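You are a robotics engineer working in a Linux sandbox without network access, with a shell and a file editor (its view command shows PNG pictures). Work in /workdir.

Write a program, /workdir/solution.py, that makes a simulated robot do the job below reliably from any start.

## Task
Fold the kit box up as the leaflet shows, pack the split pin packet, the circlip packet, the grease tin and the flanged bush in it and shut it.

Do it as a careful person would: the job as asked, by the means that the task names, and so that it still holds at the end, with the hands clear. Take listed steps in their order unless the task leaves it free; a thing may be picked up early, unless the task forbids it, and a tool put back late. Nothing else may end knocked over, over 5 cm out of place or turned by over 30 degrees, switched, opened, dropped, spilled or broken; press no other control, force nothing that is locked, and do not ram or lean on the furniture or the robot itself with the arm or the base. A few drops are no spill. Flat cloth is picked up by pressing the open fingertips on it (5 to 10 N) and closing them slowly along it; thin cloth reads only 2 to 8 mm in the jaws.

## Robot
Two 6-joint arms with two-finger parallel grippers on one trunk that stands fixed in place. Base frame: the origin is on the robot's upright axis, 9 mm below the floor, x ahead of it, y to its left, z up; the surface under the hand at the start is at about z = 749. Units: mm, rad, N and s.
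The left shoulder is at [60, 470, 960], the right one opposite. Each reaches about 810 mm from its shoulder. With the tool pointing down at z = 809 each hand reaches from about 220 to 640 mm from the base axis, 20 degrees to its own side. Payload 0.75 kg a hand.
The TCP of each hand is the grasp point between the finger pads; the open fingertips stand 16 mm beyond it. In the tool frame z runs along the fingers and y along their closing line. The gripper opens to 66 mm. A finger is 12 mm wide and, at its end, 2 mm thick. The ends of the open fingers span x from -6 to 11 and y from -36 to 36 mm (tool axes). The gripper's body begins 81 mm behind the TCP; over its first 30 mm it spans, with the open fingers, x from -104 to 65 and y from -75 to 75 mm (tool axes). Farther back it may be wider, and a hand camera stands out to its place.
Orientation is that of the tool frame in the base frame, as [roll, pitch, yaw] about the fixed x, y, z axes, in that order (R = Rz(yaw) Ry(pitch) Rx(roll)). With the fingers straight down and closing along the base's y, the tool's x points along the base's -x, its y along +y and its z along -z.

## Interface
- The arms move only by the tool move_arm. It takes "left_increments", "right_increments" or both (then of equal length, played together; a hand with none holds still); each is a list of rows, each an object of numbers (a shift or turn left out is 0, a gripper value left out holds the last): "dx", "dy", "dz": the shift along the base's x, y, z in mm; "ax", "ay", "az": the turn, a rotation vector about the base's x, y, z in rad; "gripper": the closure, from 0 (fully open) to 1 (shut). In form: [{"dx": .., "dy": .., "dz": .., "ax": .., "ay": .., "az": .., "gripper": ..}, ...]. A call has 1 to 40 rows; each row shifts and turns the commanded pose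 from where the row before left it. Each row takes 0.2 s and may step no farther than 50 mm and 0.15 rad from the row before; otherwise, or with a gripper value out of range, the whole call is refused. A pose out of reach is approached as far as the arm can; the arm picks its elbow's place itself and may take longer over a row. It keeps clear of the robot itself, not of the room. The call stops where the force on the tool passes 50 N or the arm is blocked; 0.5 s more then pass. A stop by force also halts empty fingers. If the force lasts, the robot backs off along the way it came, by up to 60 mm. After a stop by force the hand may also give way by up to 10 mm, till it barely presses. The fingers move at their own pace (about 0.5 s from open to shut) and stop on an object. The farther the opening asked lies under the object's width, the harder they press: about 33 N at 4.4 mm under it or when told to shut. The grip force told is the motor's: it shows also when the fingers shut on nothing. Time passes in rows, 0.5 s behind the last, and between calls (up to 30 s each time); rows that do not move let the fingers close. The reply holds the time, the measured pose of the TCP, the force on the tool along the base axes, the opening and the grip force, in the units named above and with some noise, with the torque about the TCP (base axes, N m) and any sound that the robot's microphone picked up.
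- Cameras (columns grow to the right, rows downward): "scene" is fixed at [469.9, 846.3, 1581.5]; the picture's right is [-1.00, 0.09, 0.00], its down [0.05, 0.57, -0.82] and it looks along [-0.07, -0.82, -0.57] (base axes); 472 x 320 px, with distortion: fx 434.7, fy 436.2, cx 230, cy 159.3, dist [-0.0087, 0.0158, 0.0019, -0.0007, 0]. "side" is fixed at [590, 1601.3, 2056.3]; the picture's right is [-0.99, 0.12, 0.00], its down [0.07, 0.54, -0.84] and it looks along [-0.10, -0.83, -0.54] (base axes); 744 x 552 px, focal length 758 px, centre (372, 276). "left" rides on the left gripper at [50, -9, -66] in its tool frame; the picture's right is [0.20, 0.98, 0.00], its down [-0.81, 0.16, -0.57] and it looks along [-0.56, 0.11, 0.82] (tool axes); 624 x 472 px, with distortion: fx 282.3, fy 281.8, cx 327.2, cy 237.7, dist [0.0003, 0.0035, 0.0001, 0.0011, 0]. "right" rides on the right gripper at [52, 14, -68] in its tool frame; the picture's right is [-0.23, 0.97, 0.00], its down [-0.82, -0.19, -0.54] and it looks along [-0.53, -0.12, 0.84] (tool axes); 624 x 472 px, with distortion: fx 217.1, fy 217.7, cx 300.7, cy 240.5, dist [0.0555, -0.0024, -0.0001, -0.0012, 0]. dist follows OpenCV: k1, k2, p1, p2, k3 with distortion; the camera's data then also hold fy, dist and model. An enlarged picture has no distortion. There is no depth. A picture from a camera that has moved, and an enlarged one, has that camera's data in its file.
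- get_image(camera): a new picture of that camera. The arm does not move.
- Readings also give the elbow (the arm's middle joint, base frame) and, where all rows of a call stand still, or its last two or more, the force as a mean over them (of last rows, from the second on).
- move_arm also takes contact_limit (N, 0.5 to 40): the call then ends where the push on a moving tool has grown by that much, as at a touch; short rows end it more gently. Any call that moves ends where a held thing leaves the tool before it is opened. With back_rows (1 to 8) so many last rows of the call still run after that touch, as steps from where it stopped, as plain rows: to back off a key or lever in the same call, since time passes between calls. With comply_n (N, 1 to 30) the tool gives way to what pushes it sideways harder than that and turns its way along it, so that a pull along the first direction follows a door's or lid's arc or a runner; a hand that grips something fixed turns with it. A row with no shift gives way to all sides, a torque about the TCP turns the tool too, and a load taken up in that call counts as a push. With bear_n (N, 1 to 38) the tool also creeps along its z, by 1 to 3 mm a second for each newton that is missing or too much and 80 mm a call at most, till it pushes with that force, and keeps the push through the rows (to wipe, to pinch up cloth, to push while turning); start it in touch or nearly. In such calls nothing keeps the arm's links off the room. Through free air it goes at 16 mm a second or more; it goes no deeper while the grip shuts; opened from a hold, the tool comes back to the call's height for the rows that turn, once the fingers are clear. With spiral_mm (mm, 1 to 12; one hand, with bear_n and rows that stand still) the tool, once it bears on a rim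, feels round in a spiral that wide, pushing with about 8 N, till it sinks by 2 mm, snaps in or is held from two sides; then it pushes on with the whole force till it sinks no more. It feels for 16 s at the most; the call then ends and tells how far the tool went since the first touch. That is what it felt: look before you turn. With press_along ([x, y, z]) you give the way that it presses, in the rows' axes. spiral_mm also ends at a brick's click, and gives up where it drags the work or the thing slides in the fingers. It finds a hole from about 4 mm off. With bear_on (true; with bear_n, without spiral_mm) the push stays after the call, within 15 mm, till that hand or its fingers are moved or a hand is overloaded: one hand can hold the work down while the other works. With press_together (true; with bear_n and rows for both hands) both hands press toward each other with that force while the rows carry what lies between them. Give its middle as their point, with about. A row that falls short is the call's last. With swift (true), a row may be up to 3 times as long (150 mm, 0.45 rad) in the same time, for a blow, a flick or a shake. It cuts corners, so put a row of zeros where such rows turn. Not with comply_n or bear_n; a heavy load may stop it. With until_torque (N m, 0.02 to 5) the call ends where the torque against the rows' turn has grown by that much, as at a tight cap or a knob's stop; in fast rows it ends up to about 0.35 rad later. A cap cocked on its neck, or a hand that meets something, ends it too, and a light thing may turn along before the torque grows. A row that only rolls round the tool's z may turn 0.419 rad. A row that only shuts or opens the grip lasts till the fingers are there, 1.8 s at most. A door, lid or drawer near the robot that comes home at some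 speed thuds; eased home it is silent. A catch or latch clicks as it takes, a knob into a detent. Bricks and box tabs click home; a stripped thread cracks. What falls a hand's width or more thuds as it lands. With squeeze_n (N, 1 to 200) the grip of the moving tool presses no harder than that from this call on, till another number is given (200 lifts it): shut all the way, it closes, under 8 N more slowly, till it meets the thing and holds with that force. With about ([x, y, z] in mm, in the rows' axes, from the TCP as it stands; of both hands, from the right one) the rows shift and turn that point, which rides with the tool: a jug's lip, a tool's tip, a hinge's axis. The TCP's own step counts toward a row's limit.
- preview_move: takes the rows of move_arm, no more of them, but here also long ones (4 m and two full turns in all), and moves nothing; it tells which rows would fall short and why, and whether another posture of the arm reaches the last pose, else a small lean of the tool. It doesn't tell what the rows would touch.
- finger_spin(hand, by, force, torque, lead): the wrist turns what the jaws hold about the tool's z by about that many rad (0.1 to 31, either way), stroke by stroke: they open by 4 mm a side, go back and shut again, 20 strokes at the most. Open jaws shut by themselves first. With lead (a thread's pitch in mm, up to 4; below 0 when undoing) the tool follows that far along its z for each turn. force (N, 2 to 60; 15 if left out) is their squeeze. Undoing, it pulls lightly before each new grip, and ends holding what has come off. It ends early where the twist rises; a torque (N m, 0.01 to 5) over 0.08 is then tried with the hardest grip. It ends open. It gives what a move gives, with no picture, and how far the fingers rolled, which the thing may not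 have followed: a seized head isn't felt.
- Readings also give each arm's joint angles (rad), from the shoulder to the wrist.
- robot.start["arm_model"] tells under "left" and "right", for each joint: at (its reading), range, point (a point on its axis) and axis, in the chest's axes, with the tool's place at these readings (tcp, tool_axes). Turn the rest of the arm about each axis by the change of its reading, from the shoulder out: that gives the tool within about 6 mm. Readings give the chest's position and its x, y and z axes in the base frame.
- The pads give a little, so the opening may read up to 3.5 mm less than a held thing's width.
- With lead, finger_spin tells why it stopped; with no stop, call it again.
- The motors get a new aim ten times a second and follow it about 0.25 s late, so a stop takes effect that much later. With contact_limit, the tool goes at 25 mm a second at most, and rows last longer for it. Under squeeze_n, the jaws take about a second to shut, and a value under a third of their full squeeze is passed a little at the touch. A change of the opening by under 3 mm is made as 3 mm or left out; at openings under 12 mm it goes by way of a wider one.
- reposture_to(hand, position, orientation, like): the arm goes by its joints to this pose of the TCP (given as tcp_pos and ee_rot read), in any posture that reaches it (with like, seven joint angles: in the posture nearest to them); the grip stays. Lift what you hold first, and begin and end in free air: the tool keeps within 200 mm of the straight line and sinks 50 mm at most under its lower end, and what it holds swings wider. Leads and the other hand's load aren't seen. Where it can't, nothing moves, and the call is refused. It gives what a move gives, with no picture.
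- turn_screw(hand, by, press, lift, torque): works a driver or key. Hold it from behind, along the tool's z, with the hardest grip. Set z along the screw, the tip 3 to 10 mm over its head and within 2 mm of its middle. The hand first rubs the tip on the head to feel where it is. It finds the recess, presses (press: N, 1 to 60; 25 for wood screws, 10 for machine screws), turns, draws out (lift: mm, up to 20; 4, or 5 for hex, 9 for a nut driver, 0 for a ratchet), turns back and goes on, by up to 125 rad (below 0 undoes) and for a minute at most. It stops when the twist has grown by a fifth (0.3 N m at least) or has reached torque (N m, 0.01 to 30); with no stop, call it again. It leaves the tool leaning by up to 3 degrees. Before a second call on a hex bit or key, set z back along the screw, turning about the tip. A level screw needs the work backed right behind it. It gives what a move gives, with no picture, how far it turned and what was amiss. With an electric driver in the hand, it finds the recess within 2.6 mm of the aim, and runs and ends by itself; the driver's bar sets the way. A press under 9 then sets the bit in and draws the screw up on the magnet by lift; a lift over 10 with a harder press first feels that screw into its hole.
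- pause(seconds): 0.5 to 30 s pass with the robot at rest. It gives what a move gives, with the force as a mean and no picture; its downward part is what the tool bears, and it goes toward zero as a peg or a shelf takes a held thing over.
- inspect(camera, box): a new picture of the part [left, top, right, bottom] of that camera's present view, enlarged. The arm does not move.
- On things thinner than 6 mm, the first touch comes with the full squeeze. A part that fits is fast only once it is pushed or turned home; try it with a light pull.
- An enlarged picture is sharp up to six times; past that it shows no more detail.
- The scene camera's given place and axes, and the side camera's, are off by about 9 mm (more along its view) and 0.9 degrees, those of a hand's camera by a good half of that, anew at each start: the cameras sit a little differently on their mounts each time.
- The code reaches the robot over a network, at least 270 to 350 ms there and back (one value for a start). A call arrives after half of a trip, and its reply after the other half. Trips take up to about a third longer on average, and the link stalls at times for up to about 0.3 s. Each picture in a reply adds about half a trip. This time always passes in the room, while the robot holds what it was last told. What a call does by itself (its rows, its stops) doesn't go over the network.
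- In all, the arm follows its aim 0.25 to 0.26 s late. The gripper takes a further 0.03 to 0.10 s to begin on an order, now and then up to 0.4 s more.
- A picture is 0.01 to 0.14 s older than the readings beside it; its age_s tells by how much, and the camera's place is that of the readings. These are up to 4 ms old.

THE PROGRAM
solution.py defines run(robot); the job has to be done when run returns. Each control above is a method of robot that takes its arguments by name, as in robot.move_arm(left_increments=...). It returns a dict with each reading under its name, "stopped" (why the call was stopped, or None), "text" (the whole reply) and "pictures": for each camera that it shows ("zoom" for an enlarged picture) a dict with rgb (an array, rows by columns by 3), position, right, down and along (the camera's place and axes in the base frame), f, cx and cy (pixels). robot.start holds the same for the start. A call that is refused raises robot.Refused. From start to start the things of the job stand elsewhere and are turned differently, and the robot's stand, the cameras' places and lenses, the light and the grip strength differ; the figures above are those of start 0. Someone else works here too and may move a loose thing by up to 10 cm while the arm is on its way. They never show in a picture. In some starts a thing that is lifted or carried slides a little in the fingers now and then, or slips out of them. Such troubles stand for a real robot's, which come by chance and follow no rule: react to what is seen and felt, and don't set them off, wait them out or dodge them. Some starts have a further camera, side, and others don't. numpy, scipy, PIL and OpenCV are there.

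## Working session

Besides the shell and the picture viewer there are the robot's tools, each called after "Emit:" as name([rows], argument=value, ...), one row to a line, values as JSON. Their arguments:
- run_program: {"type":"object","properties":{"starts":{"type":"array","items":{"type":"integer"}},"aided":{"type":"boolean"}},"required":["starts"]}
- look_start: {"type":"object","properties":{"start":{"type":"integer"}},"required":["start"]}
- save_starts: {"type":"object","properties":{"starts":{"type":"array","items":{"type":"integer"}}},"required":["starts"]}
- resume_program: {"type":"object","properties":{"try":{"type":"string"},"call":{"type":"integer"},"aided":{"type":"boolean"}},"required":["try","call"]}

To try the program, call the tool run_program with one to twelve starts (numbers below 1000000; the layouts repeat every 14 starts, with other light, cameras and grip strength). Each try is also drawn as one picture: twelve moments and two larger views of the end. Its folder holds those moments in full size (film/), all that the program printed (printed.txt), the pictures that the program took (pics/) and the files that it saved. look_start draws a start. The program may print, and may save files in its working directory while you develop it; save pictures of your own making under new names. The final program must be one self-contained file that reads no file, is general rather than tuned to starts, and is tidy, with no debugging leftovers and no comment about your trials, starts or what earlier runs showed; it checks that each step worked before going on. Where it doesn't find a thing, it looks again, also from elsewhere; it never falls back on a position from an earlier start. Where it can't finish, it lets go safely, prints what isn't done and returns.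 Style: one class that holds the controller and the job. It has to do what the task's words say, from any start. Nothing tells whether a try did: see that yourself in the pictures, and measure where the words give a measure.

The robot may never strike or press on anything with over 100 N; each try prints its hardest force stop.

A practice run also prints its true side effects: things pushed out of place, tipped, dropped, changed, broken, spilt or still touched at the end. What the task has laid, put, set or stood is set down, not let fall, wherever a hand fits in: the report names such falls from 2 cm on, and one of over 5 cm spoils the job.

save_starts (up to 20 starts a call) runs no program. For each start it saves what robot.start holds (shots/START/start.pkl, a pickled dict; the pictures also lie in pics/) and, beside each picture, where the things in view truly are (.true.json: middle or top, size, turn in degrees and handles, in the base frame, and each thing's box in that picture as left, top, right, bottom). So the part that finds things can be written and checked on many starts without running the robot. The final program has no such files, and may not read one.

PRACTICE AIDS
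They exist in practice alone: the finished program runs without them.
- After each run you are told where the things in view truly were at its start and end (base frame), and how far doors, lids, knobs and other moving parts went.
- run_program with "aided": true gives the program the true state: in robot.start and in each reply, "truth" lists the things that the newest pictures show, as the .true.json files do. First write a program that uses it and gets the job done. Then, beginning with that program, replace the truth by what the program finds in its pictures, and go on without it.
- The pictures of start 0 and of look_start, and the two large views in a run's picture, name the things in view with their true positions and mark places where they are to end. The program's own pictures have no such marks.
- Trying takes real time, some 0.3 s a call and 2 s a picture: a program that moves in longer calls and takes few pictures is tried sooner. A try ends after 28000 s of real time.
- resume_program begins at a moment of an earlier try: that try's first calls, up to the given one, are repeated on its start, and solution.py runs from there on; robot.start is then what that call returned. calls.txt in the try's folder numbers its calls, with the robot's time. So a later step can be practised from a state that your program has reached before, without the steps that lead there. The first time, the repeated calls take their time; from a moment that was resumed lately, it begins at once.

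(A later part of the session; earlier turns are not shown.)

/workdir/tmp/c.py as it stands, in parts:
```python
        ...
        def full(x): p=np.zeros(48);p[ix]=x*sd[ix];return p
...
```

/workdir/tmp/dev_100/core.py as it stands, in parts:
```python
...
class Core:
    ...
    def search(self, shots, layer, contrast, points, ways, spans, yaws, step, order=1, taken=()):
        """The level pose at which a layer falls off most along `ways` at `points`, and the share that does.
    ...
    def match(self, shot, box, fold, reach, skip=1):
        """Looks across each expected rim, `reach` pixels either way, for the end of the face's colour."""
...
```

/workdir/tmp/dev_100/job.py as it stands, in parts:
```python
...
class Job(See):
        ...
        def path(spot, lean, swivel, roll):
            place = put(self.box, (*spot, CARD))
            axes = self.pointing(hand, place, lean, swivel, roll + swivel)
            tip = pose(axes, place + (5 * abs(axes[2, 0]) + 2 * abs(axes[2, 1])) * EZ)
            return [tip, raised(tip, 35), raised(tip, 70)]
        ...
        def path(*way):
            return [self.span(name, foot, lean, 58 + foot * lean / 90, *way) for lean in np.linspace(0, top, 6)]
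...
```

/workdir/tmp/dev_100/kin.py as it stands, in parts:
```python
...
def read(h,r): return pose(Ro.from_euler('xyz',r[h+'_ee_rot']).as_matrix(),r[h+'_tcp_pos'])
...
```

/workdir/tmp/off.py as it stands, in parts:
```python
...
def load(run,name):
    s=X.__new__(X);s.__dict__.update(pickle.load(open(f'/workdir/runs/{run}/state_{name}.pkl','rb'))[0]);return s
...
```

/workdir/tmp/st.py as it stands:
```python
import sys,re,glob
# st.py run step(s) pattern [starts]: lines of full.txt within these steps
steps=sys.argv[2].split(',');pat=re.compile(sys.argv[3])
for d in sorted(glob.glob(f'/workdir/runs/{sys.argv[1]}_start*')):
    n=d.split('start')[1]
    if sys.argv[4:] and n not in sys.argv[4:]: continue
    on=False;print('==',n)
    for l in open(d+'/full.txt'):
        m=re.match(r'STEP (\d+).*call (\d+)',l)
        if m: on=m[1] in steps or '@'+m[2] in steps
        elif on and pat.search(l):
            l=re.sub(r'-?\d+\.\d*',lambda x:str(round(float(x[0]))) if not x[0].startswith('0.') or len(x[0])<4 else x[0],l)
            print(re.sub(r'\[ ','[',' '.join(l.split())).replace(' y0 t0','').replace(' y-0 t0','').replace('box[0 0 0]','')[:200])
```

```bash
cd /workdir; cat > tmp/bush.py <<'E'
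import glob,re,sys,pickle
import numpy as np
for f in sorted(glob.glob('runs/0[89]*_start*/full.txt')+glob.glob('runs/1*_start*/full.txt')):
    L=open(f).read().splitlines()
    for i,l in enumerate(L):
        m=re.match(r'\s+part \[(.*?)\] \[(.*?)\]',l)
        if not m: continue
        s=[float(x) for x in m[2].split()]
        if not (s[1]<46): continue
        out='?';g=None
        for k in L[i+1:i+12]:
            mm=re.search(r'grip:.*\| (\w) \[(.*?)\] e.*F\[(.*?)\] w(\d+) g(\d+)',k)
            if mm: g=(mm[1],float(mm[2].split()[2]),mm[3].split()[2],int(mm[4]),int(mm[5]))
            if 'slip stop' in k: out='slip'
            if 'laid:' in k: out=('slip+' if out=='slip' else '')+'laid '+k.split()[-2];break
            if 'pack part' in k: out+=' LOST';break
        print(f.split('/')[1],np.round(s),g,out)
E
python tmp/bush.py; python - <<'E'
import pickle,sys,glob
sys.path.insert(0,'/workdir/dev')
for f in sorted(glob.glob('/workdir/runs/100_start*/log_*_scan.pkl')):
    d=pickle.load(open(f,'rb'))
    t=d['things'].get('flanged bush')
    if t: print(f.split('/')[-2],{k:v for k,v in t.items() if k not in('name','box')},d['box'][2,3].round(1))
E
```

```text
081_start154 [40. 41.] ('r', 6.0, '2', 42, 10) laid w42
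081_start156 [44. 45.] ('l', 11.3, '6', 44, 10) laid w44
081_start156 [38. 39.] ('r', 20.9, '-3', 32, 12) slip+laid w32
081_start157 [38. 40.] ('l', 8.7, '10', 31, 13) slip+laid w32
081_start158 [32. 34.] ('r', 10.2, '-1', 29, 10) laid w29
081_start160 [37. 39.] ('r', 12.6, '4', 32, 10) laid w32
081_start163 [34. 35.] ('r', 10.2, '5', 30, 11) laid w30
081_start164 [36. 39.] ('r', 8.0, '3', 31, 11) laid w31
081_start165 [36. 37.] ('r', 11.3, '8', 30, 10) laid w30
082_start169 [36. 37.] ('r', 5.7, '1', 0, 10) ? LOST
082_start169 [33. 34.] ('r', 6.0, '1', 37, 11) laid w37
082_start173 [34. 38.] ('r', 12.5, '2', 31, 9) laid w31
082_start175 [38. 38.] ('r', 5.6, '6', 41, 12) slip LOST
082_start175 [37. 39.] ('r', 13.1, '1', 31, 12) laid w31
082_start176 [35. 38.] ('l', 6.9, '2', 31, 10) laid w31
082_start177 [38. 38.] ('l', 7.4, '8', 39, 10) slip LOST
082_start177 [38. 38.] ('l', 6.8, '3', 39, 10) laid w39
082_start178 [38. 38.] ('r', 7.9, '2', 31, 11) laid w31
082_start180 [38. 41.] ('l', 8.2, '1', 32, 10) laid w32
082_start181 [38. 39.] ('r', 7.9, '1', 0, 7) ? LOST
082_start181 [38. 39.] ('r', 11.0, '0', 32, 10) laid w32
082_start189 [37. 38.] ('r', 8.0, '5', 31, 11) laid w31
082_start195 [37. 40.] ('r', 8.7, '-1', 32, 10) slip+laid w32
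084_start163 [38. 38.] ('l', 11.8, '2', 30, 10) laid w30
084_start165 [36. 37.] ('r', 11.3, '2', 30, 9) laid w30
084_start168 [41. 41.] ('r', 9.6, '4', 32, 10) laid w32
084_start189 [36. 38.] ('r', 7.9, '3', 30, 10) laid w30
085_start161 [36. 38.] ('r', 8.1, '2', 31, 12) laid w31
085_start165 [36. 38.] ('r', 10.2, '8', 38, 10) slip LOST
085_start165 [36. 37.] ('r', 13.2, '2', 29, 10) slip LOST
085_start165 [38. 40.] ('r', 8.8, '2', 37, 10) laid w37
085_start168 [41. 41.] ('r', 6.3, '4', 42, 10) slip LOST
085_start168 [41. 42.] ('r', 8.6, '5', 38, 7) slip+laid w32
085_start171 [38. 41.] ('l', 9.1, '3', 33, 10) laid w33
085_start173 [38. 39.] ('l', 8.4, '2', 31, 10) laid w31
085_start177 [38. 38.] ('l', 7.4, '1', 39, 12) laid w39
085_start180 [39. 40.] ('l', 7.5, '4', 32, 10) laid w32
085_start193 [36. 38.] ('r', 11.1, '3', 30, 10) laid w30
085_start195 [37. 39.] ('r', 8.0, '3', 31, 10) slip LOST
085_start195 [37. 40.] ('r', 6.7, '1', 40, 10) slip LOST
085_start195 [37. 39.] ('r', 8.2, '9', 31, 10) laid w31
087_start167 [37. 39.] ('r', 8.9, '6', 32, 9) laid w32
087_start197 [33. 34.] ('r', 11.1, '3', 29, 9) laid w29
087_start199 [38. 38.] ('r', 11.7, '0', 28, 9) laid w28
087_start201 [38. 39.] ('l', 8.2, '7', 31, 11) laid w31
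087_start205 [34. 36.] ('r', 10.7, '0', 29, 11) slip+laid w0
087_start206 [37. 38.] ('r', 7.2, '2', 31, 10) laid w31
087_start208 [39. 41.] ('l', 8.3, '4', 33, 9) laid w33
087_start210 [40. 40.] ('r', 9.2, '7', 33, 11) laid w33
094_start212 [39. 41.] ('l', 7.4, '8', 33, 11) laid w33
094_start213 [38. 40.] ('l', 9.0, '2', 32, 10) laid w32
094_start215 [38. 40.] ('l', 8.7, '6', 31, 10) laid w31
094_start217 [37. 38.] ('r', 7.8, '3', 31, 10) laid w31
094_start218 [37. 37.] ('l', 9.0, '2', 30, 10) laid w30
094_start219 [34. 36.] ('l', 6.9, '7', 39, 10) slip LOST
094_start219 [36. 36.] ('l', 8.4, '6', 37, 9) slip LOST
094_start219 [38. 38.] ('l', 11.0, '-2', 30, 9) slip+laid w30
094_start220 [37. 37.] ('r', 8.5, '2', 30, 10) laid w30
094_start221 [37. 38.] ('r', 8.6, '3', 40, 9) laid w40
094_start222 [38. 40.] ('l', 13.6, '1', 33, 10) laid w33
094_start223 [37. 39.] ('r', 7.7, '2', 40, 11) laid w40
100_start224 [41. 41.] ('r', 7.0, '2', 42, 9) slip LOST
100_start224 [40. 41.] ('r', 7.6, '5', 41, 10) slip LOST
100_start224 [41. 41.] ('r', 6.1, '2', 42, 10) slip LOST
100_start225 [36. 37.] ('r', 6.9, '2', 37, 11) laid w37
100_start227 [38. 40.] ('l', 7.8, '7', 40, 11) slip LOST
100_start227 [38. 40.] ('l', 7.6, '0', 0, 12) ? LOST
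100_start227 [38. 40.] ('l', 8.4, '3', 32, 11) laid w32
100_start228 [34. 36.] ('l', 6.7, '2', 38, 11) laid w38
100_start230 [37. 40.] ('r', 8.9, '-1', 0, 0) slip LOST
100_start230 [32. 38.] ('r', 12.8, '1', 32, 10) laid w32
100_start233 [37. 37.] ('l', 6.5, '2', 0, 0) ? LOST
100_start233 [35. 38.] ('l', 10.0, '1', 37, 11) slip+laid w30
100_start234 [36. 37.] ('r', 7.7, '2', 30, 10) laid w30
100_start235 [37. 37.] ('r', 10.8, '0', 30, 10) laid w30
100_start236 [39. 40.] ('l', 7.2, '7', 42, 10) ? LOST
100_start236 [40. 40.] ('l', 10.9, '3', 33, 10) laid w33
100_start224 {'centre': [419.0, 29.0, 762.0], 'size': [44.0, 44.0, 19.0], 'yaw': 90.0, 'tilt': 0, 'foot_top_z': [752.0, 772.0]} 749.3
100_start224 {'centre': [419.0, 29.0, 762.0], 'size': [44.0, 44.0, 19.0], 'yaw': 89.0, 'tilt': 0, 'foot_top_z': [752.0, 772.0]} 749.3
100_start224 {'centre': [419.0, 29.0, 762.0], 'size': [44.0, 44.0, 19.0], 'yaw': 88.0, 'tilt': 0, 'foot_top_z': [752.0, 772.0]} 749.3
100_start224 {'centre': [350.0, -152.0, 761.0], 'size': [44.0, 44.0, 19.0], 'yaw': -36.0, 'tilt': 0, 'foot_top_z': [752.0, 771.0]} 749.3
100_start224 {'centre': [351.0, -155.0, 761.0], 'size': [44.0, 44.0, 19.0], 'yaw': -36.0, 'tilt': 0, 'foot_top_z': [752.0, 771.0]} 749.3
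100_start224 {'centre': [353.0, -160.0, 761.0], 'size': [44.0, 44.0, 19.0], 'yaw': -37.0, 'tilt': 0, 'foot_top_z': [752.0, 771.0]} 749.3
100_start225 {'centre': [370.0, 21.0, 758.0], 'size': [39.0, 39.0, 17.0], 'yaw': 106.0, 'tilt': 0, 'foot_top_z': [750.0, 767.0]} 746.6
100_start227 {'centre': [296.0, 137.0, 747.0], 'size': [43.0, 43.0, 18.0], 'yaw': 53.0, 'tilt': 0, 'foot_top_z': [738.0, 756.0]} 734.8
100_start227 {'centre': [296.0, 137.0, 747.0], 'size': [43.0, 43.0, 18.0], 'yaw': 54.0, 'tilt': 0, 'foot_top_z': [738.0, 756.0]} 734.8
100_start227 {'centre': [346.0, 139.0, 747.0], 'size': [43.0, 43.0, 18.0], 'yaw': 55.0, 'tilt': 0, 'foot_top_z': [738.0, 756.0]} 734.8
100_start228 {'centre': [426.0, 80.0, 752.0], 'size': [39.0, 39.0, 19.0], 'yaw': -53.0, 'tilt': 0, 'foot_top_z': [742.0, 761.0]} 739.0
100_start230 {'centre': [469.0, 54.0, 758.0], 'size': [43.0, 43.0, 17.0], 'yaw': 75.0, 'tilt': 0, 'foot_top_z': [749.0, 767.0]} 745.4
100_start230 {'centre': [480.0, 70.0, 758.0], 'size': [43.0, 43.0, 17.0], 'yaw': 61.0, 'tilt': 0, 'foot_top_z': [749.0, 767.0]} 745.4
100_start233 {'centre': [470.0, 72.0, 756.0], 'size': [41.0, 41.0, 18.0], 'yaw': -56.0, 'tilt': 0, 'foot_top_z': [746.0, 765.0]} 743.8
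100_start233 {'centre': [504.0, 47.0, 756.0], 'size': [41.0, 41.0, 18.0], 'yaw': -59.0, 'tilt': 0, 'foot_top_z': [746.0, 765.0]} 743.8
100_start233 {'centre': [336.0, -105.0, 755.0], 'size': [41.0, 41.0, 18.0], 'yaw': -70.0, 'tilt': 0, 'foot_top_z': [746.0, 764.0]} 743.8
100_start234 {'centre': [297.0, 26.0, 746.0], 'size': [41.0, 41.0, 19.0], 'yaw': 98.0, 'tilt': 0, 'foot_top_z': [736.0, 755.0]} 733.4
100_start235 {'centre': [277.0, 3.0, 743.0], 'size': [40.0, 40.0, 19.0], 'yaw': 150.0, 'tilt': 0, 'foot_top_z': [734.0, 753.0]} 728.9
100_start236 {'centre': [357.0, 216.0, 744.0], 'size': [44.0, 44.0, 18.0], 'yaw': -6.0, 'tilt': 0, 'foot_top_z': [735.0, 753.0]} 732.4
100_start236 {'centre': [355.0, 216.0, 744.0], 'size': [44.0, 44.0, 18.0], 'yaw': -6.0, 'tilt': 0, 'foot_top_z': [735.0, 753.0]} 732.4
```

```bash
cd /workdir
python tmp/st.py 100 6,7 . 237 | cut -c1-230 | head -90; grep -h -A8 '"flanged bush"' shots/*/pics/*scene*.true.json | grep -i tilt | sort | uniq -c
```

```text
== 237
move to [374 -320] -135 [2, (16, 1), (21, 1), (24, 1), (25, 3), (25, 4)]
choose r (('side', 1), 0, -1, 0) 18
[265] carried: box[19 11 0] y-2 t0 | r [122 9 30] e[-1 -1 0] F[-2 1 -1] w2 g17
[269] look 0.61: box[0 1 0]
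choose r (1, 0, 0) platform 14
choose l (-85, 40, 0, -30) thing 4
choose r (1, 25, -10) platform 9
choose l (-85, 40, 10, -45) thing 2
choose r (1, 0, -10) card 8
choose l (-85, 45, -10, 0) platform -3
choose r (1, 0, 10) platform 0
choose l (-85, 40, 0, -15) platform 7
{'platform': 4, 'limits': 4, 'wrist': 4}
[280] down: box[0 1 0] | r [-1 -144 2] e[-1 0 0] F[1 2 10] w65 g0
[282] caught: box[0 -1 0] | r [-1 -147 2 ] e[-1 -2 0] F[5 0 25] w59 g3
[283] raised: box[0 5 0] inner=2 top=2 | r [0 -141 4] e[0 3 -1] F[-2 -4 24] w59 g8
[284] prised: box[-3 10 0] y1 t0 inner=11 top=12 | r [-1 -134 12 ] e[-1 8 -1] F[3 -4 25] w58 g11
[285] under: box[-2 2 0] y1 t0 | l [-79 -151 17] e[0 0 -1] F[-1 -6 2] w30 g0 | r [-1 -142 12] e[-1 9 -1] F[2 -4 24] w58 g12
[289] leaned: box[-1 6 0] inner=8 top=9 | l [-82 -151 15] e[-2 0 -4] F[-2 -4 0] w30 g1 | r [-2 -138 22 ] e[-2 4 -2] F[-1 0 19] w63 g0
[291] top: box[4 6 0] y-2 t0 inner=13 top=59 | l [-81 -118 53] e[-2 4 1] F[-1 -9 -3] w31 g2 | r [-2 -137 22] e[-2 8 -2] F[0 2 20] w64 g0
[299] look 0.53: box[0 1 0] inner=1 top=28
move to [386 -260] -115 [-99, (34, 5)]
choose r (('side', -1), 0, 1, 0) 18
[305] carried: box[-53 -48 0] y22 t0 | r [-149 -89 29] e[0 1 0] F[4 1 0] w2 g18
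[309] look 0.66: box[1 0 0]
choose r (-1, 55, 0, 8) limits 14
choose l (-85, 30, 20, -10, -30) thing 6
choose r ((20, 40), 0, -60, 0) card 18
choose l (-85, 35, 10, -10, -30) thing 3
choose r ((20, 40), 0, -60, 0) card 18
choose l (-85, 35, 20, -10, -30) thing 3
choose r ((20, 25), 0, -60, 0) thing 17
choose l (-85, 40, 0, -10, -30) thing -1
choose r ((20, 40), 0, -60, 0) card 18
choose l (-85, 30, 10, -10, -30) limits 2
choose r ((20, 40), 0, -60, 0) card 18
choose l (-60, 30, 20, -20, -15) platform 4
choose r ((20, 40), 0, -60, 0) thing 15
[321] front: box[3 6 0] y-1 t0 front=20 inner=6 top=47 | l [-70 -98 62] e[2 3 3] F[1 -3 -4] w66 g2 | r [26 44 3] e[6 4 0] F[0 5 34] w66 g0
[322] front: box[2 6 0] y-1 t0 Lfe=88 Ls=82 Rfe=87 Rs=83 front=76 inner=9 top=72 | l [-74 -35 86] e[0 1 5] F[-1 -3 8] w65 g0 | r [26 44 3] e[6 4 0] F[1 4 30] w66 g0
[323] front: box[2 6 0] y-1 t0 Ls=84 front=71 top=81 | l [-74 -38 82] e[0 -2 -3] F[2 2 7] w64 g0 | r [26 43 3] e[6 3 0] F[2 4 30] w66 g0
[328] look 0.54 BAD Lfe 80/86 BAD inner 0/9 BAD Rfe 79/86: box[0 -1 0] top=83
[328] front: box[0 -1 0] | l [-74 -47 82] e[0 -3 -4] F[2 1 7] w65 g0
lock the front wall: the front wall is not up
[337] look 0.55 BAD top 70/48:  Lfe=79 Rfe=81 Rs=85 front=38 inner=2 top=48
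choose r (0, 0) 18
[348] review BAD top 67/48 BAD front 22/38: box[-2 0 0]
move to [314 -248] -170 [-99, (51, -4), (51, -3), (59, -1), (59, -99), (59, 1), (59, -99), (60, -99), (61, -99), (64, -99), (64, -99)]
choose r (('side', -1), 0, 1, 0) 18
[355] carried: box[20 -113 0] y-50 t0 | r [-48 -34 30] e[1 0 1 ] F[-4 2 1] w2 g17
[359] look 0.57 BAD front 31/37 BAD top 67/48: box[0 1 0]
choose r (-1, 70, -10, 0) platform 1
choose l (-85, 45, 10, 0, 0) thing 2
choose r ((20, 10), 15, 60, 180) card 14
choose l (-85, 40, 20, 0, 0) thing 2
choose r ((-20, 10), 15, 60, 180) card 14
choose l (-85, 35, 20, 0, 0) thing 2
choose r ((20, 10), 15, 60, 180) card 14
choose l (-85, 50, 10, 0, 0) thing 2
choose r ((-20, 10), 15, 60, 180) card 14
choose l (-85, 55, 0, 0, 0) thing 2
choose r ((20, 10), 15, 60, 180) card 14
choose l (-85, 50, 0, 0, 0) limits 0
choose r ((20, 10), 15, 60, 180) card 14
[372] front: box[0 1 0] Lfe=81 Ls=82 Rfe=82 front=52 | l [-87 -74 83] e[-2 -1 0] F[2 -5 2] w66 g0 | r [22 12 4] e[2 2 0 ] F[2 5 23] w66 g0
[373] front: box[0 1 0] Lfe=96 Rfe=95 Rs=83 front=88 inner=4 top=63 | l [-88 -36 86] e[-3 -1 2] F[0 -2 10] w64 g0 | r [22 12 4] e[2 2 0] F[2 4 23] w66 g0
[374] front: box[0 1 0] Lfe=89 Ls=88 Rfe=89 Rs=88 front=82 top=86 | l [-88 -39 80] e[0 -2 -6] F[-3 4 6] w64 g0 | r [22 12 4] e[2 2 0] F[3 5 22] w66 g0
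[379] look 0.58 BAD Lfe 74/89 BAD top 72/88 BAD front 89/82 BAD Rfe 79/89: box[1 0 0]
[379] front: box[1 0 0] | l [-86 -40 80] e[0 -2 -6] F[-3 5 6] w64 g0
choose r (-1, 70, -10, 0) platform 1
[384] hook: box[1 1 0] y1 t0 Ls=90 Rs=90 inner=10 top=94 | r [70 -61 46] e[0 0 0] F[0 -1 6] w58 g0 | l [-86 -40 78] e[1 -3 -8] F[-1 3 1] w65 g0
[385] hook: box[-3 5 0] y3 t0 inner=21 top=89 | r [71 -51 45] e[1 -1 0] F[-1 -4 6] w42 g8
[388] look 0.40 BAD front 88/81: box[0 -1 0]
[389] hook: box[-6 8 0] y6 t0 | r [68 -46 44 ] e[-2 4 0] F[-2 -5 6] w42 g5
[392] look 0.51 BAD front 89/82: box[1 0 0] y1 t0
[393] hook: box[-8 9 0] y7 t0 | r [68 -42 43] e[-2 9 -2] F[-1 -4 4] w41 g4
[396] look 0.55 BAD inner 9/21: box[1 -2 0]
lock the front wall: the front wall does not come upright
[405] look 0.50 BAD top 100/53 BAD Rfe 90/84: box[1 -1 0] Lfe=83 Ls=86 Rfe=84 Rs=87 front=45 inner=10 top=53
choose r (0, 0) 18
[414] review BAD inner 41/10 BAD Rfe 90/84 BAD top 85/53: box[-2 -1 0]
move to [362 -248] -140 [-99, (31, 4), (31, 2), (33, -4), (33, 1)]
choose r (('side', -1), 0, -1, 0) 18
[420] carried: box[-27 -69 0] y13 t0 Lfe=81 Ls=84 | r [-129 -91 31] e[0 0 1] F[4 1 2] w2 g17
[424] look 0.39 BAD inner 41/10 BAD top 31/53 BAD Rfe 90/83: box[1 0 0] y-1 t0
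choose r (1, 70, 0, 0) platform 7
choose l (-85, 40, 10, -30, 0) card 9
choose r ((20, 10), 15, 90, 180) card 16
[433] front: box[1 1 0] y-1 t0 Rs=85 front=52 | l [-85 -73 78 ] e[0 0 0] F[0 -4 2] w66 g0 | r [20 12 4] e[0 2 0] F[2 2 33] w66 g0
      1 {"time_s": 0.0, "things": [{"name": "kit box", "centre": [269.0, -138.0, 750.0], "size": [203.0, 143.0, 3.0], "yaw": -136.0, "tilt": 0, "foot_top_z": [749.0, 752.0], "box": [206, 160, 268, 222]}, {"name": "split pin packet", "centre": [563.0, -13.0, 761.0], "size": [64.0, 39.0, 17.0], "yaw": -57.0, "tilt": 0, "foot_top_z": [752.0, 770.0], "box": [151, 272, 188, 301]}, {"name": "kit box inside", "top": [270.0, -139.0, 752.0], "size": [176.0, 106.0], "yaw": -136.0}, {"name": "circlip packet", "centre": [510.0, -68.0, 761.0], "size": [51.0, 43.0, 17.0], "yaw": -140.0, "tilt": 0, "foot_top_z": [752.0, 769.0], "box": [163, 242, 189, 268]}, {"name": "grease tin", "centre": [493.0, 52.0, 761.0], "size": [51.0, 51.0, 17.0], "yaw": -48.0, "tilt": 0, "foot_top_z": [752.0, 769.0], "box": [203, 276, 228, 302]}, {"name": "flanged bush", "centre": [419.0, 29.0, 762.0], "size": [44.0, 44.0, 19.0], "yaw": 90.0, "tilt": 0, "foot_top_z": [752.0, 772.0], "box": [226, 252, 246, 271]}, {"name": "kit box left front ear", "centre": [292.0, 20.0, 750.0], "handles": [[270.0, 29.0, 750.0]], "moves": "turns", "axis": [0.72, 0.69, 0.0], "pivot": [313.0, -1.0, 750.0], "now": -0.0, "shut_open": [90.0, 0.0], "box": [262, 222, 288, 239]}, {"name": "kit box back wall", "centre": [336.0, -207.0, 750.0], "moves": "turns", "axis": [-0.72, -0.69, 0.0], "pivot": [319.0, -190.0, 750.0], "now": -0.0, "shut_open": [90.0, 0.0], "box": [186, 159, 218, 216]}, {"name": "kit box left side", "centre": [360.0, -51.0, 750.0], "moves": "turns", "axis": [0.69, -0.72, 0.0], "pivot":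 [342.0, -68.0, 750.0], "now": 0.0, "shut_open": [90.0, 0.0], "box": [204, 216, 263, 238]}, {"name": "kit box left back ear", "centre": [426.0, -120.0, 750.0], "handles": [[434.0, -142.0, 750.0]], "moves": "turns", "axis": [-0.72, -0.69, 0.0], "pivot": [408.0, -99.0, 750.0], "now": 0.0, "shut_open": [90.0, 0.0], "box": [181, 215, 207, 232]}, {"name": "kit box lid", "centre": [399.0, -273.0, 750.0], "moves": "turns", "axis": [-0.72, -0.69, 0.0], "pivot": [352.0, -225.0, 750.0], "now": 0.0, "shut_open": [90.0, 0.0], "box": [134, 156, 200, 214]}, {"name": "service kit tray", "centre": [506.0, 17.0, 755.0], "size": [187.0, 237.0, 13.0], "yaw": -134.0, "tilt": 0, "foot_top_z": [749.0, 762.0], "box": [133, 240, 258, 330]}, {"name": "kit box right back ear", "centre": [244.0, -294.0, 750.0], "handles": [[262.0, -306.0, 750.0]], "moves": "turns", "axis": [-0.72, -0.69, 0.0], "pivot": [225.0, -275.0, 750.0], "now": 0.0, "shut_open": [90.0, 0.0], "box": [200, 148, 221, 159]}, {"name": "kit box right side", "centre": [178.0, -225.0, 750.0], "moves": "turns", "axis": [-0.69, 0.72, 0.0], "pivot": [196.0, -208.0, 750.0], "now": 0.0, "shut_open": [90.0, 0.0], "box": [219, 149, 260, 164]}, {"name": "kit box front wall", "centre": [202.0, -68.0, 750.0], "moves": "turns", "axis": [0.72, 0.69, 0.0], "pivot": [219.0, -86.0, 750.0], "now": -0.0, "shut_open": [90.0, 0.0], "box": [264, 169, 285, 224]}, {"name": "kit box wall top", "centre": [183.0, -48.0, 750.0], "moves": "turns", "axis": [0.72, 0.69, 0.0], "pivot": [185.0, -51.0, 750.0], "now": -0.0, "shut_open": [90.0, 0.0], "box": [284, 183, 288, 223]}]}
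      1 {"time_s": 0.0, "things": [{"name": "kit box", "centre": [269.0, -138.0, 750.0], "size": [203.0, 143.0, 3.0], "yaw": -136.0, "tilt": 0, "foot_top_z": [749.0, 752.0], "box": [219, 160, 269, 215]}, {"name": "split pin packet", "centre": [563.0, -13.0, 761.0], "size": [64.0, 39.0, 17.0], "yaw": -57.0, "tilt": 0, "foot_top_z": [752.0, 770.0], "box": [177, 251, 204, 273]}, {"name": "kit box inside", "top": [270.0, -139.0, 752.0], "size": [176.0, 106.0], "yaw": -136.0}, {"name": "circlip packet", "centre": [510.0, -68.0, 761.0], "size": [51.0, 43.0, 17.0], "yaw": -140.0, "tilt": 0, "foot_top_z": [752.0, 769.0], "box": [186, 228, 205, 249]}, {"name": "grease tin", "centre": [493.0, 52.0, 761.0], "size": [51.0, 51.0, 17.0], "yaw": -48.0, "tilt": 0, "foot_top_z": [752.0, 769.0], "box": [216, 255, 235, 275]}, {"name": "flanged bush", "centre": [419.0, 29.0, 762.0], "size": [44.0, 44.0, 19.0], "yaw": 90.0, "tilt": 0, "foot_top_z": [752.0, 772.0], "box": [234, 237, 251, 253]}, {"name": "kit box lid", "centre": [399.0, -273.0, 750.0], "moves": "turns", "axis": [-0.72, -0.69, 0.0], "pivot": [352.0, -225.0, 750.0], "now": 0.0, "shut_open": [90.0, 0.0], "box": [160, 155, 215, 206]}, {"name": "kit box left front ear", "centre": [292.0, 20.0, 750.0], "handles": [[270.0, 29.0, 750.0]], "moves": "turns", "axis": [0.72, 0.69, 0.0], "pivot": [313.0, -1.0, 750.0], "now": -0.0, "shut_open": [90.0, 0.0], "box": [264, 215, 286, 229]}, {"name": "kit box back wall", "centre": [336.0, -207.0, 750.0], "moves": "turns", "axis": [-0.72, -0.69, 0.0], "pivot": [318.0, -190.0, 750.0], "now": -0.0, "shut_open": [90.0, 0.0], "box": [203, 158, 230, 209]}, {"name": "kit box right lid wing", "centre": [317.0, -355.0, 750.0], "handles": [[315.0, -374.0, 750.0]], "moves": "turns", "axis": [-0.69, 0.72, 0.0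], "pivot": [329.0, -340.0, 750.0], "now": 0.0, "shut_open": [90.0, 0.0], "box": [178, 147, 213, 159]}, {"name": "kit box right back ear", "centre": [244.0, -294.0, 750.0], "handles": [[262.0, -306.0, 750.0]], "moves": "turns", "axis": [-0.72, -0.69, 0.0], "pivot": [225.0, -275.0, 750.0], "now": 0.0, "shut_open": [90.0, 0.0], "box": [214, 149, 233, 160]}, {"name": "kit box lid flap", "centre": [458.0, -336.0, 750.0], "handles": [[467.0, -345.0, 750.0]], "moves": "turns", "axis": [-0.72, -0.69, 0.0], "pivot": [444.0, -321.0, 750.0], "now": 0.0, "shut_open": [90.0, 0.0], "box": [149, 156, 175, 199]}, {"name": "kit box left lid wing", "centre": [484.0, -195.0, 750.0], "handles": [[502.0, -194.0, 750.0]], "moves": "turns", "axis": [0.69, -0.72, 0.0], "pivot": [469.0, -206.0, 750.0], "now": 0.0, "shut_open": [90.0, 0.0], "box": [162, 200, 201, 215]}, {"name": "kit box left side", "centre": [360.0, -51.0, 750.0], "moves": "turns", "axis": [0.69, -0.72, 0.0], "pivot": [342.0, -68.0, 750.0], "now": 0.0, "shut_open": [90.0, 0.0], "box": [216, 208, 265, 228]}, {"name": "kit box left back ear", "centre": [426.0, -120.0, 750.0], "handles": [[434.0, -142.0, 750.0]], "moves": "turns", "axis": [-0.72, -0.69, 0.0], "pivot": [408.0, -99.0, 750.0], "now": 0.0, "shut_open": [90.0, 0.0], "box": [199, 207, 220, 221]}, {"name": "service kit tray", "centre": [506.0, 17.0, 755.0], "size": [187.0, 237.0, 13.0], "yaw": -134.0, "tilt": 0, "foot_top_z": [749.0, 762.0], "box": [164, 227, 260, 297]}]}
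      1 {"time_s": 0.0, "things": [{"name": "kit box", "centre": [269.0, -138.0, 750.0], "size": [203.0, 143.0, 3.0], "yaw": -136.0, "tilt": 0, "foot_top_z": [749.0, 752.0], "box": [220, 146, 276, 208]}, {"name": "split pin packet", "centre": [563.0, -13.0, 761.0], "size": [64.0, 39.0, 17.0], "yaw": -57.0, "tilt": 0, "foot_top_z": [752.0, 770.0], "box": [176, 247, 203, 270]}, {"name": "kit box inside", "top": [270.0, -139.0, 752.0], "size": [176.0, 106.0], "yaw": -136.0}, {"name": "circlip packet", "centre": [510.0, -68.0, 761.0], "size": [51.0, 43.0, 17.0], "yaw": -140.0, "tilt": 0, "foot_top_z": [752.0, 769.0], "box": [185, 222, 205, 244]}, {"name": "grease tin", "centre": [493.0, 52.0, 761.0], "size": [51.0, 51.0, 17.0], "yaw": -48.0, "tilt": 0, "foot_top_z": [752.0, 769.0], "box": [215, 253, 235, 273]}, {"name": "flanged bush", "centre": [419.0, 29.0, 762.0], "size": [44.0, 44.0, 19.0], "yaw": 90.0, "tilt": 0, "foot_top_z": [752.0, 772.0], "box": [235, 234, 251, 250]}, {"name": "kit box back wall", "centre": [336.0, -207.0, 750.0], "moves": "turns", "axis": [-0.72, -0.69, 0.0], "pivot": [319.0, -190.0, 750.0], "now": -0.0, "shut_open": [90.0, 0.0], "box": [203, 143, 232, 200]}, {"name": "kit box lid", "centre": [399.0, -273.0, 750.0], "moves": "turns", "axis": [-0.72, -0.69, 0.0], "pivot": [352.0, -225.0, 750.0], "now": 0.0, "shut_open": [90.0, 0.0], "box": [159, 139, 217, 197]}, {"name": "kit box left back ear", "centre": [426.0, -120.0, 750.0], "handles": [[434.0, -142.0, 750.0]], "moves": "turns", "axis": [-0.72, -0.69, 0.0], "pivot": [408.0, -99.0, 750.0], "now": 0.0, "shut_open": [90.0, 0.0], "box": [199, 198, 220, 214]}, {"name": "kit box left front ear", "centre": [292.0, 20.0, 750.0], "handles": [[270.0, 29.0, 750.0]], "moves": "turns", "axis": [0.72, 0.69, 0.0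], "pivot": [313.0, -1.0, 750.0], "now": -0.0, "shut_open": [90.0, 0.0], "box": [265, 208, 288, 224]}, {"name": "kit box left lid wing", "centre": [484.0, -195.0, 750.0], "handles": [[502.0, -193.0, 750.0]], "moves": "turns", "axis": [0.69, -0.72, 0.0], "pivot": [469.0, -206.0, 750.0], "now": 0.0, "shut_open": [90.0, 0.0], "box": [162, 190, 202, 206]}, {"name": "kit box right back ear", "centre": [244.0, -294.0, 750.0], "handles": [[262.0, -306.0, 750.0]], "moves": "turns", "axis": [-0.72, -0.69, 0.0], "pivot": [225.0, -275.0, 750.0], "now": 0.0, "shut_open": [90.0, 0.0], "box": [216, 133, 236, 145]}, {"name": "kit box right lid wing", "centre": [317.0, -355.0, 750.0], "handles": [[315.0, -373.0, 750.0]], "moves": "turns", "axis": [-0.69, 0.72, 0.0], "pivot": [329.0, -340.0, 750.0], "now": 0.0, "shut_open": [90.0, 0.0], "box": [179, 130, 215, 144]}, {"name": "kit box lid flap", "centre": [459.0, -336.0, 750.0], "handles": [[467.0, -345.0, 750.0]], "moves": "turns", "axis": [-0.72, -0.69, 0.0], "pivot": [445.0, -321.0, 750.0], "now": 0.0, "shut_open": [90.0, 0.0], "box": [148, 140, 176, 188]}, {"name": "kit box left side", "centre": [360.0, -51.0, 750.0], "moves": "turns", "axis": [0.69, -0.72, 0.0], "pivot": [342.0, -68.0, 750.0], "now": 0.0, "shut_open": [90.0, 0.0], "box": [217, 200, 268, 222]}, {"name": "kit box right side", "centre": [178.0, -225.0, 750.0], "moves": "turns", "axis": [-0.69, 0.72, 0.0], "pivot": [196.0, -208.0, 750.0], "now": 0.0, "shut_open": [90.0, 0.0], "box": [233, 134, 266, 150]}]}
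< truncated lines 94-120 >
...ntre": [457.0, -304.0, 732.0], "moves": "turns", "axis": [-0.2, -0.98, 0.0], "pivot": [433.0, -299.0, 732.0], "now": -0.0, "shut_open": [90.0, 0.0], "box": [166, 129, 211, 187]}, {"name": "service kit tray", "centre": [405.0, -4.0, 737.0], "size": [196.0, 237.0, 13.0], "yaw": -95.0, "tilt": 0, "foot_top_z": [730.0, 743.0], "box": [128, 213, 273, 315]}, {"name": "kit box right front ear", "centre": [242.0, -389.0, 732.0], "handles": [[220.0, -380.0, 732.0]], "moves": "turns", "axis": [0.2, 0.98, 0.0], "pivot": [270.0, -395.0, 732.0], "now": -0.0, "shut_open": [90.0, 0.0], "box": [267, 127, 293, 140]}, {"name": "kit box front wall", "centre": [268.0, -265.0, 732.0], "moves": "turns", "axis": [0.2, 0.98, 0.0], "pivot": [292.0, -270.0, 732.0], "now": -0.0, "shut_open": [90.0, 0.0], "box": [255, 138, 288, 201]}, {"name": "kit box left front ear", "centre": [292.0, -142.0, 732.0], "handles": [[268.0, -147.0, 732.0]], "moves": "turns", "axis": [0.2, 0.98, 0.0], "pivot": [321.0, -147.0, 732.0], "now": -0.0, "shut_open": [90.0, 0.0], "box": [250, 197, 282, 216]}, {"name": "kit box right lid wing", "centre": [526.0, -436.0, 732.0], "handles": [[534.0, -452.0, 732.0]], "moves": "turns", "axis": [-0.98, 0.2, 0.0], "pivot": [527.0, -417.0, 732.0], "now": 0.0, "shut_open": [90.0, 0.0], "box": [144, 115, 189, 130]}, {"name": "kit box lid", "centre": [546.0, -322.0, 732.0], "moves": "turns", "axis": [-0.2, -0.98, 0.0], "pivot": [481.0, -309.0, 732.0], "now": 0.0, "shut_open": [90.0, 0.0], "box": [110, 123, 191, 183]}, {"name": "kit box wall top", "centre": [241.0, -260.0, 732.0], "moves": "turns", "axis": [0.2, 0.98, 0.0], "pivot": [244.0, -261.0, 732.0], "now": -0.0, "shut_open": [90.0, 0.0], "box": [278, 146, 290, 200]}]}
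      1 {"time_s": 0.0, "things": [{"name": "kit box", "centre": [372.0, -288.0, 734.0], "size": [203.0, 143.0, 3.0], "yaw": -97.0, "tilt": 0, "foot_top_z": [732.0, 735.0], "box": [195, 157, 261, 207]}, {"name": "split pin packet", "centre": [459.0, 75.0, 745.0], "size": [62.0, 37.0, 18.0], "yaw": -105.0, "tilt": 0, "foot_top_z": [736.0, 755.0], "box": [311, 148, 331, 162]}, {"name": "kit box inside", "top": [374.0, -288.0, 735.0], "size": [176.0, 106.0], "yaw": -97.0}, {"name": "circlip packet", "centre": [419.0, -6.0, 746.0], "size": [53.0, 45.0, 19.0], "yaw": 93.0, "tilt": 0, "foot_top_z": [736.0, 755.0], "box": [288, 148, 306, 165]}, {"name": "grease tin", "centre": [335.0, 110.0, 745.0], "size": [50.0, 50.0, 17.0], "yaw": 121.0, "tilt": 0, "foot_top_z": [736.0, 753.0], "box": [302, 124, 315, 136]}, {"name": "flanged bush", "centre": [297.0, 26.0, 746.0], "size": [41.0, 41.0, 19.0], "yaw": 98.0, "tilt": 0, "foot_top_z": [736.0, 755.0], "box": [281, 127, 291, 137]}, {"name": "service kit tray", "centre": [373.0, 54.0, 739.0], "size": [186.0, 235.0, 13.0], "yaw": -100.0, "tilt": 0, "foot_top_z": [732.0, 745.0], "box": [270, 115, 338, 173]}, {"name": "kit box left side", "centre": [388.0, -163.0, 734.0], "moves": "turns", "axis": [0.99, -0.12, 0.0], "pivot": [385.0, -187.0, 734.0], "now": 0.0, "shut_open": [90.0, 0.0], "box": [245, 153, 272, 186]}, {"name": "kit box left front ear", "centre": [291.0, -151.0, 734.0], "handles": [[267.0, -158.0, 734.0]], "moves": "turns", "axis": [0.12, 0.99, 0.0], "pivot": [320.0, -154.0, 734.0], "now": -0.0, "shut_open": [90.0, 0.0], "box": [240, 143, 256, 157]}, {"name": "kit box front wall", "centre": [277.0, -276.0, 734.0], "moves": "turns", "axis": [0.12, 0.99, 0.0], "pivot": [301.0, -279.0, 734.0], "now": -0.0, "shut_open": [90.0,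 0.0], "box": [191, 147, 245, 173]}, {"name": "kit box wall top", "centre": [249.0, -273.0, 734.0], "moves": "turns", "axis": [0.12, 0.99, 0.0], "pivot": [253.0, -273.0, 734.0], "now": -0.0, "shut_open": [90.0, 0.0], "box": [191, 146, 239, 163]}, {"name": "kit box left back ear", "centre": [483.0, -174.0, 734.0], "handles": [[502.0, -187.0, 734.0]], "moves": "turns", "axis": [-0.12, -0.99, 0.0], "pivot": [455.0, -170.0, 734.0], "now": 0.0, "shut_open": [90.0, 0.0], "box": [262, 182, 277, 198]}, {"name": "kit box back wall", "centre": [468.0, -299.0, 734.0], "moves": "turns", "axis": [-0.12, -0.99, 0.0], "pivot": [444.0, -296.0, 734.0], "now": -0.0, "shut_open": [90.0, 0.0], "box": [208, 187, 267, 219]}, {"name": "kit box inner wall", "centre": [222.0, -270.0, 734.0], "handles": [[206.0, -268.0, 734.0]], "moves": "turns", "axis": [0.12, 0.99, 0.0], "pivot": [246.0, -272.0, 734.0], "now": -0.0, "shut_open": [90.0, 0.0], "box": [188, 138, 238, 162]}, {"name": "kit box right side", "centre": [357.0, -413.0, 734.0], "moves": "turns", "axis": [-0.99, 0.12, 0.0], "pivot": [360.0, -389.0, 734.0], "now": 0.0, "shut_open": [90.0, 0.0], "box": [184, 174, 208, 211]}, {"name": "kit box right front ear", "centre": [261.0, -401.0, 734.0], "handles": [[238.0, -394.0, 734.0]], "moves": "turns", "axis": [0.12, 0.99, 0.0], "pivot": [290.0, -405.0, 734.0], "now": -0.0, "shut_open": [90.0, 0.0], "box": [180, 163, 195, 178]}]}
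      1 {"time_s": 0.0, "things": [{"name": "kit box", "centre": [372.0, -288.0, 734.0], "size": [203.0, 143.0, 3.0], "yaw": -97.0, "tilt": 0, "foot_top_z": [732.0, 735.0], "box": [206, 132, 259, 178]}, {"name": "split pin packet", "centre": [459.0, 75.0, 745.0], "size": [62.0, 37.0, 18.0], "yaw": -105.0, "tilt": 0, "foot_top_z": [736.0, 755.0], "box": [260, 216, 276, 236]}, {"name": "kit box inside", "top": [374.0, -288.0, 735.0], "size": [176.0, 106.0], "yaw": -97.0}, {"name": "circlip packet", "centre": [419.0, -6.0, 746.0], "size": [53.0, 45.0, 19.0], "yaw": 93.0, "tilt": 0, "foot_top_z": [736.0, 755.0], "box": [254, 195, 272, 213]}, {"name": "grease tin", "centre": [335.0, 110.0, 745.0], "size": [50.0, 50.0, 17.0], "yaw": 121.0, "tilt": 0, "foot_top_z": [736.0, 753.0], "box": [294, 209, 307, 223]}, {"name": "flanged bush", "centre": [297.0, 26.0, 746.0], "size": [41.0, 41.0, 19.0], "yaw": 98.0, "tilt": 0, "foot_top_z": [736.0, 755.0], "box": [289, 190, 300, 201]}, {"name": "kit box back wall", "centre": [468.0, -299.0, 734.0], "moves": "turns", "axis": [-0.12, -0.99, 0.0], "pivot": [444.0, -296.0, 734.0], "now": -0.0, "shut_open": [90.0, 0.0], "box": [195, 144, 227, 183]}, {"name": "kit box left back ear", "centre": [483.0, -174.0, 734.0], "handles": [[502.0, -187.0, 734.0]], "moves": "turns", "axis": [-0.12, -0.99, 0.0], "pivot": [455.0, -170.0, 734.0], "now": 0.0, "shut_open": [90.0, 0.0], "box": [215, 178, 233, 190]}, {"name": "kit box left side", "centre": [388.0, -163.0, 734.0], "moves": "turns", "axis": [0.99, -0.12, 0.0], "pivot": [385.0, -187.0, 734.0], "now": 0.0, "shut_open": [90.0, 0.0], "box": [228, 165, 264, 187]}, {"name": "kit box lid", "centre": [558.0, -310.0, 734.0], "moves": "turns", "axis": [-0.12, -0.99, 0.0], "pivot": [492.0, -302.0, 734.0], "now":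 0.0, "shut_open": [90.0, 0.0], "box": [165, 149, 215, 195]}, {"name": "kit box front wall", "centre": [277.0, -276.0, 734.0], "moves": "turns", "axis": [0.12, 0.99, 0.0], "pivot": [301.0, -279.0, 734.0], "now": -0.0, "shut_open": [90.0, 0.0], "box": [236, 128, 269, 165]}, {"name": "kit box right back ear", "centre": [452.0, -424.0, 734.0], "handles": [[474.0, -423.0, 734.0]], "moves": "turns", "axis": [-0.12, -0.99, 0.0], "pivot": [425.0, -422.0, 734.0], "now": 0.0, "shut_open": [90.0, 0.0], "box": [190, 136, 206, 148]}, {"name": "kit box right side", "centre": [357.0, -413.0, 734.0], "moves": "turns", "axis": [-0.99, 0.12, 0.0], "pivot": [360.0, -389.0, 734.0], "now": 0.0, "shut_open": [90.0, 0.0], "box": [201, 125, 235, 143]}, {"name": "kit box left lid wing", "centre": [575.0, -196.0, 734.0], "handles": [[588.0, -183.0, 734.0]], "moves": "turns", "axis": [0.99, -0.12, 0.0], "pivot": [570.0, -214.0, 734.0], "now": 0.0, "shut_open": [90.0, 0.0], "box": [185, 183, 214, 201]}, {"name": "kit box wall top", "centre": [249.0, -273.0, 734.0], "moves": "turns", "axis": [0.12, 0.99, 0.0], "pivot": [253.0, -273.0, 734.0], "now": -0.0, "shut_open": [90.0, 0.0], "box": [247, 128, 271, 159]}, {"name": "kit box left front ear", "centre": [291.0, -151.0, 734.0], "handles": [[267.0, -158.0, 734.0]], "moves": "turns", "axis": [0.12, 0.99, 0.0], "pivot": [320.0, -154.0, 734.0], "now": -0.0, "shut_open": [90.0, 0.0], "box": [259, 160, 276, 173]}]}
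      1 {"time_s": 0.0, "things": [{"name": "kit box", "centre": [402.0, -77.0, 745.0], "size": [203.0, 143.0, 3.0], "yaw": -121.0, "tilt": 0, "foot_top_z": [743.0, 746.0], "box": [188, 152, 261, 222]}, {"name": "split pin packet", "centre": [548.0, 155.0, 755.0], "size": [62.0, 38.0, 17.0], "yaw": -171.0, "tilt": 0, "foot_top_z": [747.0, 764.0], "box": [168, 257, 198, 284]}, {"name": "kit box inside", "top": [403.0, -78.0, 746.0], "size": [176.0, 106.0], "yaw": -121.0}, {"name": "circlip packet", "centre": [515.0, 92.0, 755.0], "size": [48.0, 41.0, 17.0], "yaw": -79.0, "tilt": 0, "foot_top_z": [747.0, 764.0], "box": [182, 232, 204, 257]}, {"name": "grease tin", "centre": [466.0, 188.0, 755.0], "size": [48.0, 48.0, 17.0], "yaw": -158.0, "tilt": 0, "foot_top_z": [747.0, 764.0], "box": [209, 266, 230, 288]}, {"name": "flanged bush", "centre": [432.0, 129.0, 756.0], "size": [42.0, 42.0, 19.0], "yaw": -48.0, "tilt": 0, "foot_top_z": [747.0, 766.0], "box": [220, 243, 238, 261]}, {"name": "kit box right side", "centre": [336.0, -185.0, 745.0], "moves": "turns", "axis": [-0.85, 0.52, 0.0], "pivot": [349.0, -164.0, 745.0], "now": 0.0, "shut_open": [90.0, 0.0], "box": [217, 141, 264, 164]}, {"name": "kit box right front ear", "centre": [253.0, -135.0, 745.0], "handles": [[236.0, -119.0, 745.0]], "moves": "turns", "axis": [0.52, 0.85, 0.0], "pivot": [278.0, -150.0, 745.0], "now": -0.0, "shut_open": [90.0, 0.0], "box": [260, 153, 265, 165]}, {"name": "kit box front wall", "centre": [319.0, -27.0, 745.0], "moves": "turns", "axis": [0.52, 0.85, 0.0], "pivot": [340.0, -40.0, 745.0], "now": -0.0, "shut_open": [90.0, 0.0], "box": [238, 164, 268, 228]}, {"name": "kit box wall top", "centre": [295.0, -13.0, 745.0], "moves": "turns", "axis": [0.52, 0.85, 0.0], "pivot": [299.0, -15.0, 745.0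], "now": -0.0, "shut_open": [90.0, 0.0], "box": [256, 196, 268, 228]}, {"name": "kit box right back ear", "centre": [418.0, -235.0, 745.0], "handles": [[438.0, -242.0, 745.0]], "moves": "turns", "axis": [-0.52, -0.85, 0.0], "pivot": [394.0, -221.0, 745.0], "now": 0.0, "shut_open": [90.0, 0.0], "box": [200, 139, 222, 152]}, {"name": "kit box inner wall", "centre": [272.0, 1.0, 745.0], "handles": [[258.0, 10.0, 745.0]], "moves": "turns", "axis": [0.52, 0.85, 0.0], "pivot": [293.0, -11.0, 745.0], "now": -0.0, "shut_open": [90.0, 0.0], "box": [259, 200, 283, 233]}, {"name": "kit box back wall", "centre": [484.0, -127.0, 745.0], "moves": "turns", "axis": [-0.52, -0.85, 0.0], "pivot": [463.0, -115.0, 745.0], "now": -0.0, "shut_open": [90.0, 0.0], "box": [171, 148, 216, 206]}, {"name": "kit box left front ear", "centre": [384.0, 81.0, 745.0], "handles": [[359.0, 84.0, 745.0]], "moves": "turns", "axis": [0.52, 0.85, 0.0], "pivot": [409.0, 66.0, 745.0], "now": -0.0, "shut_open": [90.0, 0.0], "box": [231, 223, 258, 242]}, {"name": "service kit tray", "centre": [492.0, 156.0, 750.0], "size": [190.0, 229.0, 13.0], "yaw": -121.0, "tilt": 0, "foot_top_z": [743.0, 756.0], "box": [144, 220, 264, 322]}, {"name": "kit box left side", "centre": [467.0, 30.0, 745.0], "moves": "turns", "axis": [0.85, -0.52, 0.0], "pivot": [454.0, 9.0, 745.0], "now": 0.0, "shut_open": [90.0, 0.0], "box": [182, 206, 237, 236]}]}
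      1 {"time_s": 0.0, "things": [{"name": "kit box", "centre": [402.0, -78.0, 745.0], "size": [203.0, 143.0, 3.0], "yaw": -121.0, "tilt": 0, "foot_top_z": [743.0, 746.0], "box": [199, 166, 270, 235]}, {"name": "split pin packet", "centre": [548.0, 155.0, 755.0], "size": [62.0, 38.0, 17.0], "yaw": -171.0, "tilt": 0, "foot_top_z": [747.0, 764.0], "box": [155, 257, 185, 279]}, {"name": "kit box inside", "top": [403.0, -78.0, 746.0], "size": [176.0, 106.0], "yaw": -121.0}, {"name": "circlip packet", "centre": [515.0, 91.0, 755.0], "size": [48.0, 41.0, 17.0], "yaw": -79.0, "tilt": 0, "foot_top_z": [747.0, 764.0], "box": [181, 234, 201, 257]}, {"name": "grease tin", "centre": [466.0, 187.0, 755.0], "size": [48.0, 48.0, 17.0], "yaw": -158.0, "tilt": 0, "foot_top_z": [747.0, 764.0], "box": [195, 271, 219, 295]}, {"name": "flanged bush", "centre": [432.0, 129.0, 756.0], "size": [42.0, 42.0, 19.0], "yaw": -48.0, "tilt": 0, "foot_top_z": [747.0, 766.0], "box": [216, 252, 236, 271]}, {"name": "kit box front wall", "centre": [319.0, -28.0, 745.0], "moves": "turns", "axis": [0.52, 0.85, 0.0], "pivot": [340.0, -40.0, 745.0], "now": -0.0, "shut_open": [90.0, 0.0], "box": [246, 186, 306, 245]}, {"name": "kit box wall top", "centre": [295.0, -13.0, 745.0], "moves": "turns", "axis": [0.52, 0.85, 0.0], "pivot": [299.0, -15.0, 745.0], "now": -0.0, "shut_open": [90.0, 0.0], "box": [265, 194, 306, 246]}, {"name": "kit box right side", "centre": [336.0, -185.0, 745.0], "moves": "turns", "axis": [-0.85, 0.52, 0.0], "pivot": [349.0, -164.0, 745.0], "now": 0.0, "shut_open": [90.0, 0.0], "box": [246, 164, 297, 182]}, {"name": "kit box right front ear", "centre": [253.0, -135.0, 745.0], "handles": [[236.0, -119.0, 745.0]], "moves": "turns", "axis": [0.52, 0.85, 0.0], "pivot": [278.0, -150.0, 745.0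], "now": -0.0, "shut_open": [90.0, 0.0], "box": [290, 176, 314, 194]}, {"name": "kit box inner wall", "centre": [272.0, 1.0, 745.0], "handles": [[258.0, 10.0, 745.0]], "moves": "turns", "axis": [0.52, 0.85, 0.0], "pivot": [293.0, -11.0, 745.0], "now": -0.0, "shut_open": [90.0, 0.0], "box": [267, 195, 323, 254]}, {"name": "kit box back wall", "centre": [484.0, -128.0, 745.0], "moves": "turns", "axis": [-0.52, -0.85, 0.0], "pivot": [463.0, -115.0, 745.0], "now": -0.0, "shut_open": [90.0, 0.0], "box": [183, 160, 245, 210]}, {"name": "kit box right back ear", "centre": [418.0, -235.0, 745.0], "handles": [[438.0, -242.0, 745.0]], "moves": "turns", "axis": [-0.52, -0.85, 0.0], "pivot": [394.0, -221.0, 745.0], "now": 0.0, "shut_open": [90.0, 0.0], "box": [230, 152, 247, 165]}, {"name": "kit box left side", "centre": [467.0, 30.0, 745.0], "moves": "turns", "axis": [0.85, -0.52, 0.0], "pivot": [454.0, 9.0, 745.0], "now": 0.0, "shut_open": [90.0, 0.0], "box": [188, 210, 245, 247]}, {"name": "kit box left front ear", "centre": [384.0, 81.0, 745.0], "handles": [[359.0, 84.0, 745.0]], "moves": "turns", "axis": [0.52, 0.85, 0.0], "pivot": [409.0, 66.0, 745.0], "now": -0.0, "shut_open": [90.0, 0.0], "box": [234, 235, 265, 257]}, {"name": "service kit tray", "centre": [492.0, 156.0, 750.0], "size": [190.0, 229.0, 13.0], "yaw": -121.0, "tilt": 0, "foot_top_z": [743.0, 756.0], "box": [127, 220, 265, 329]}]}
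```

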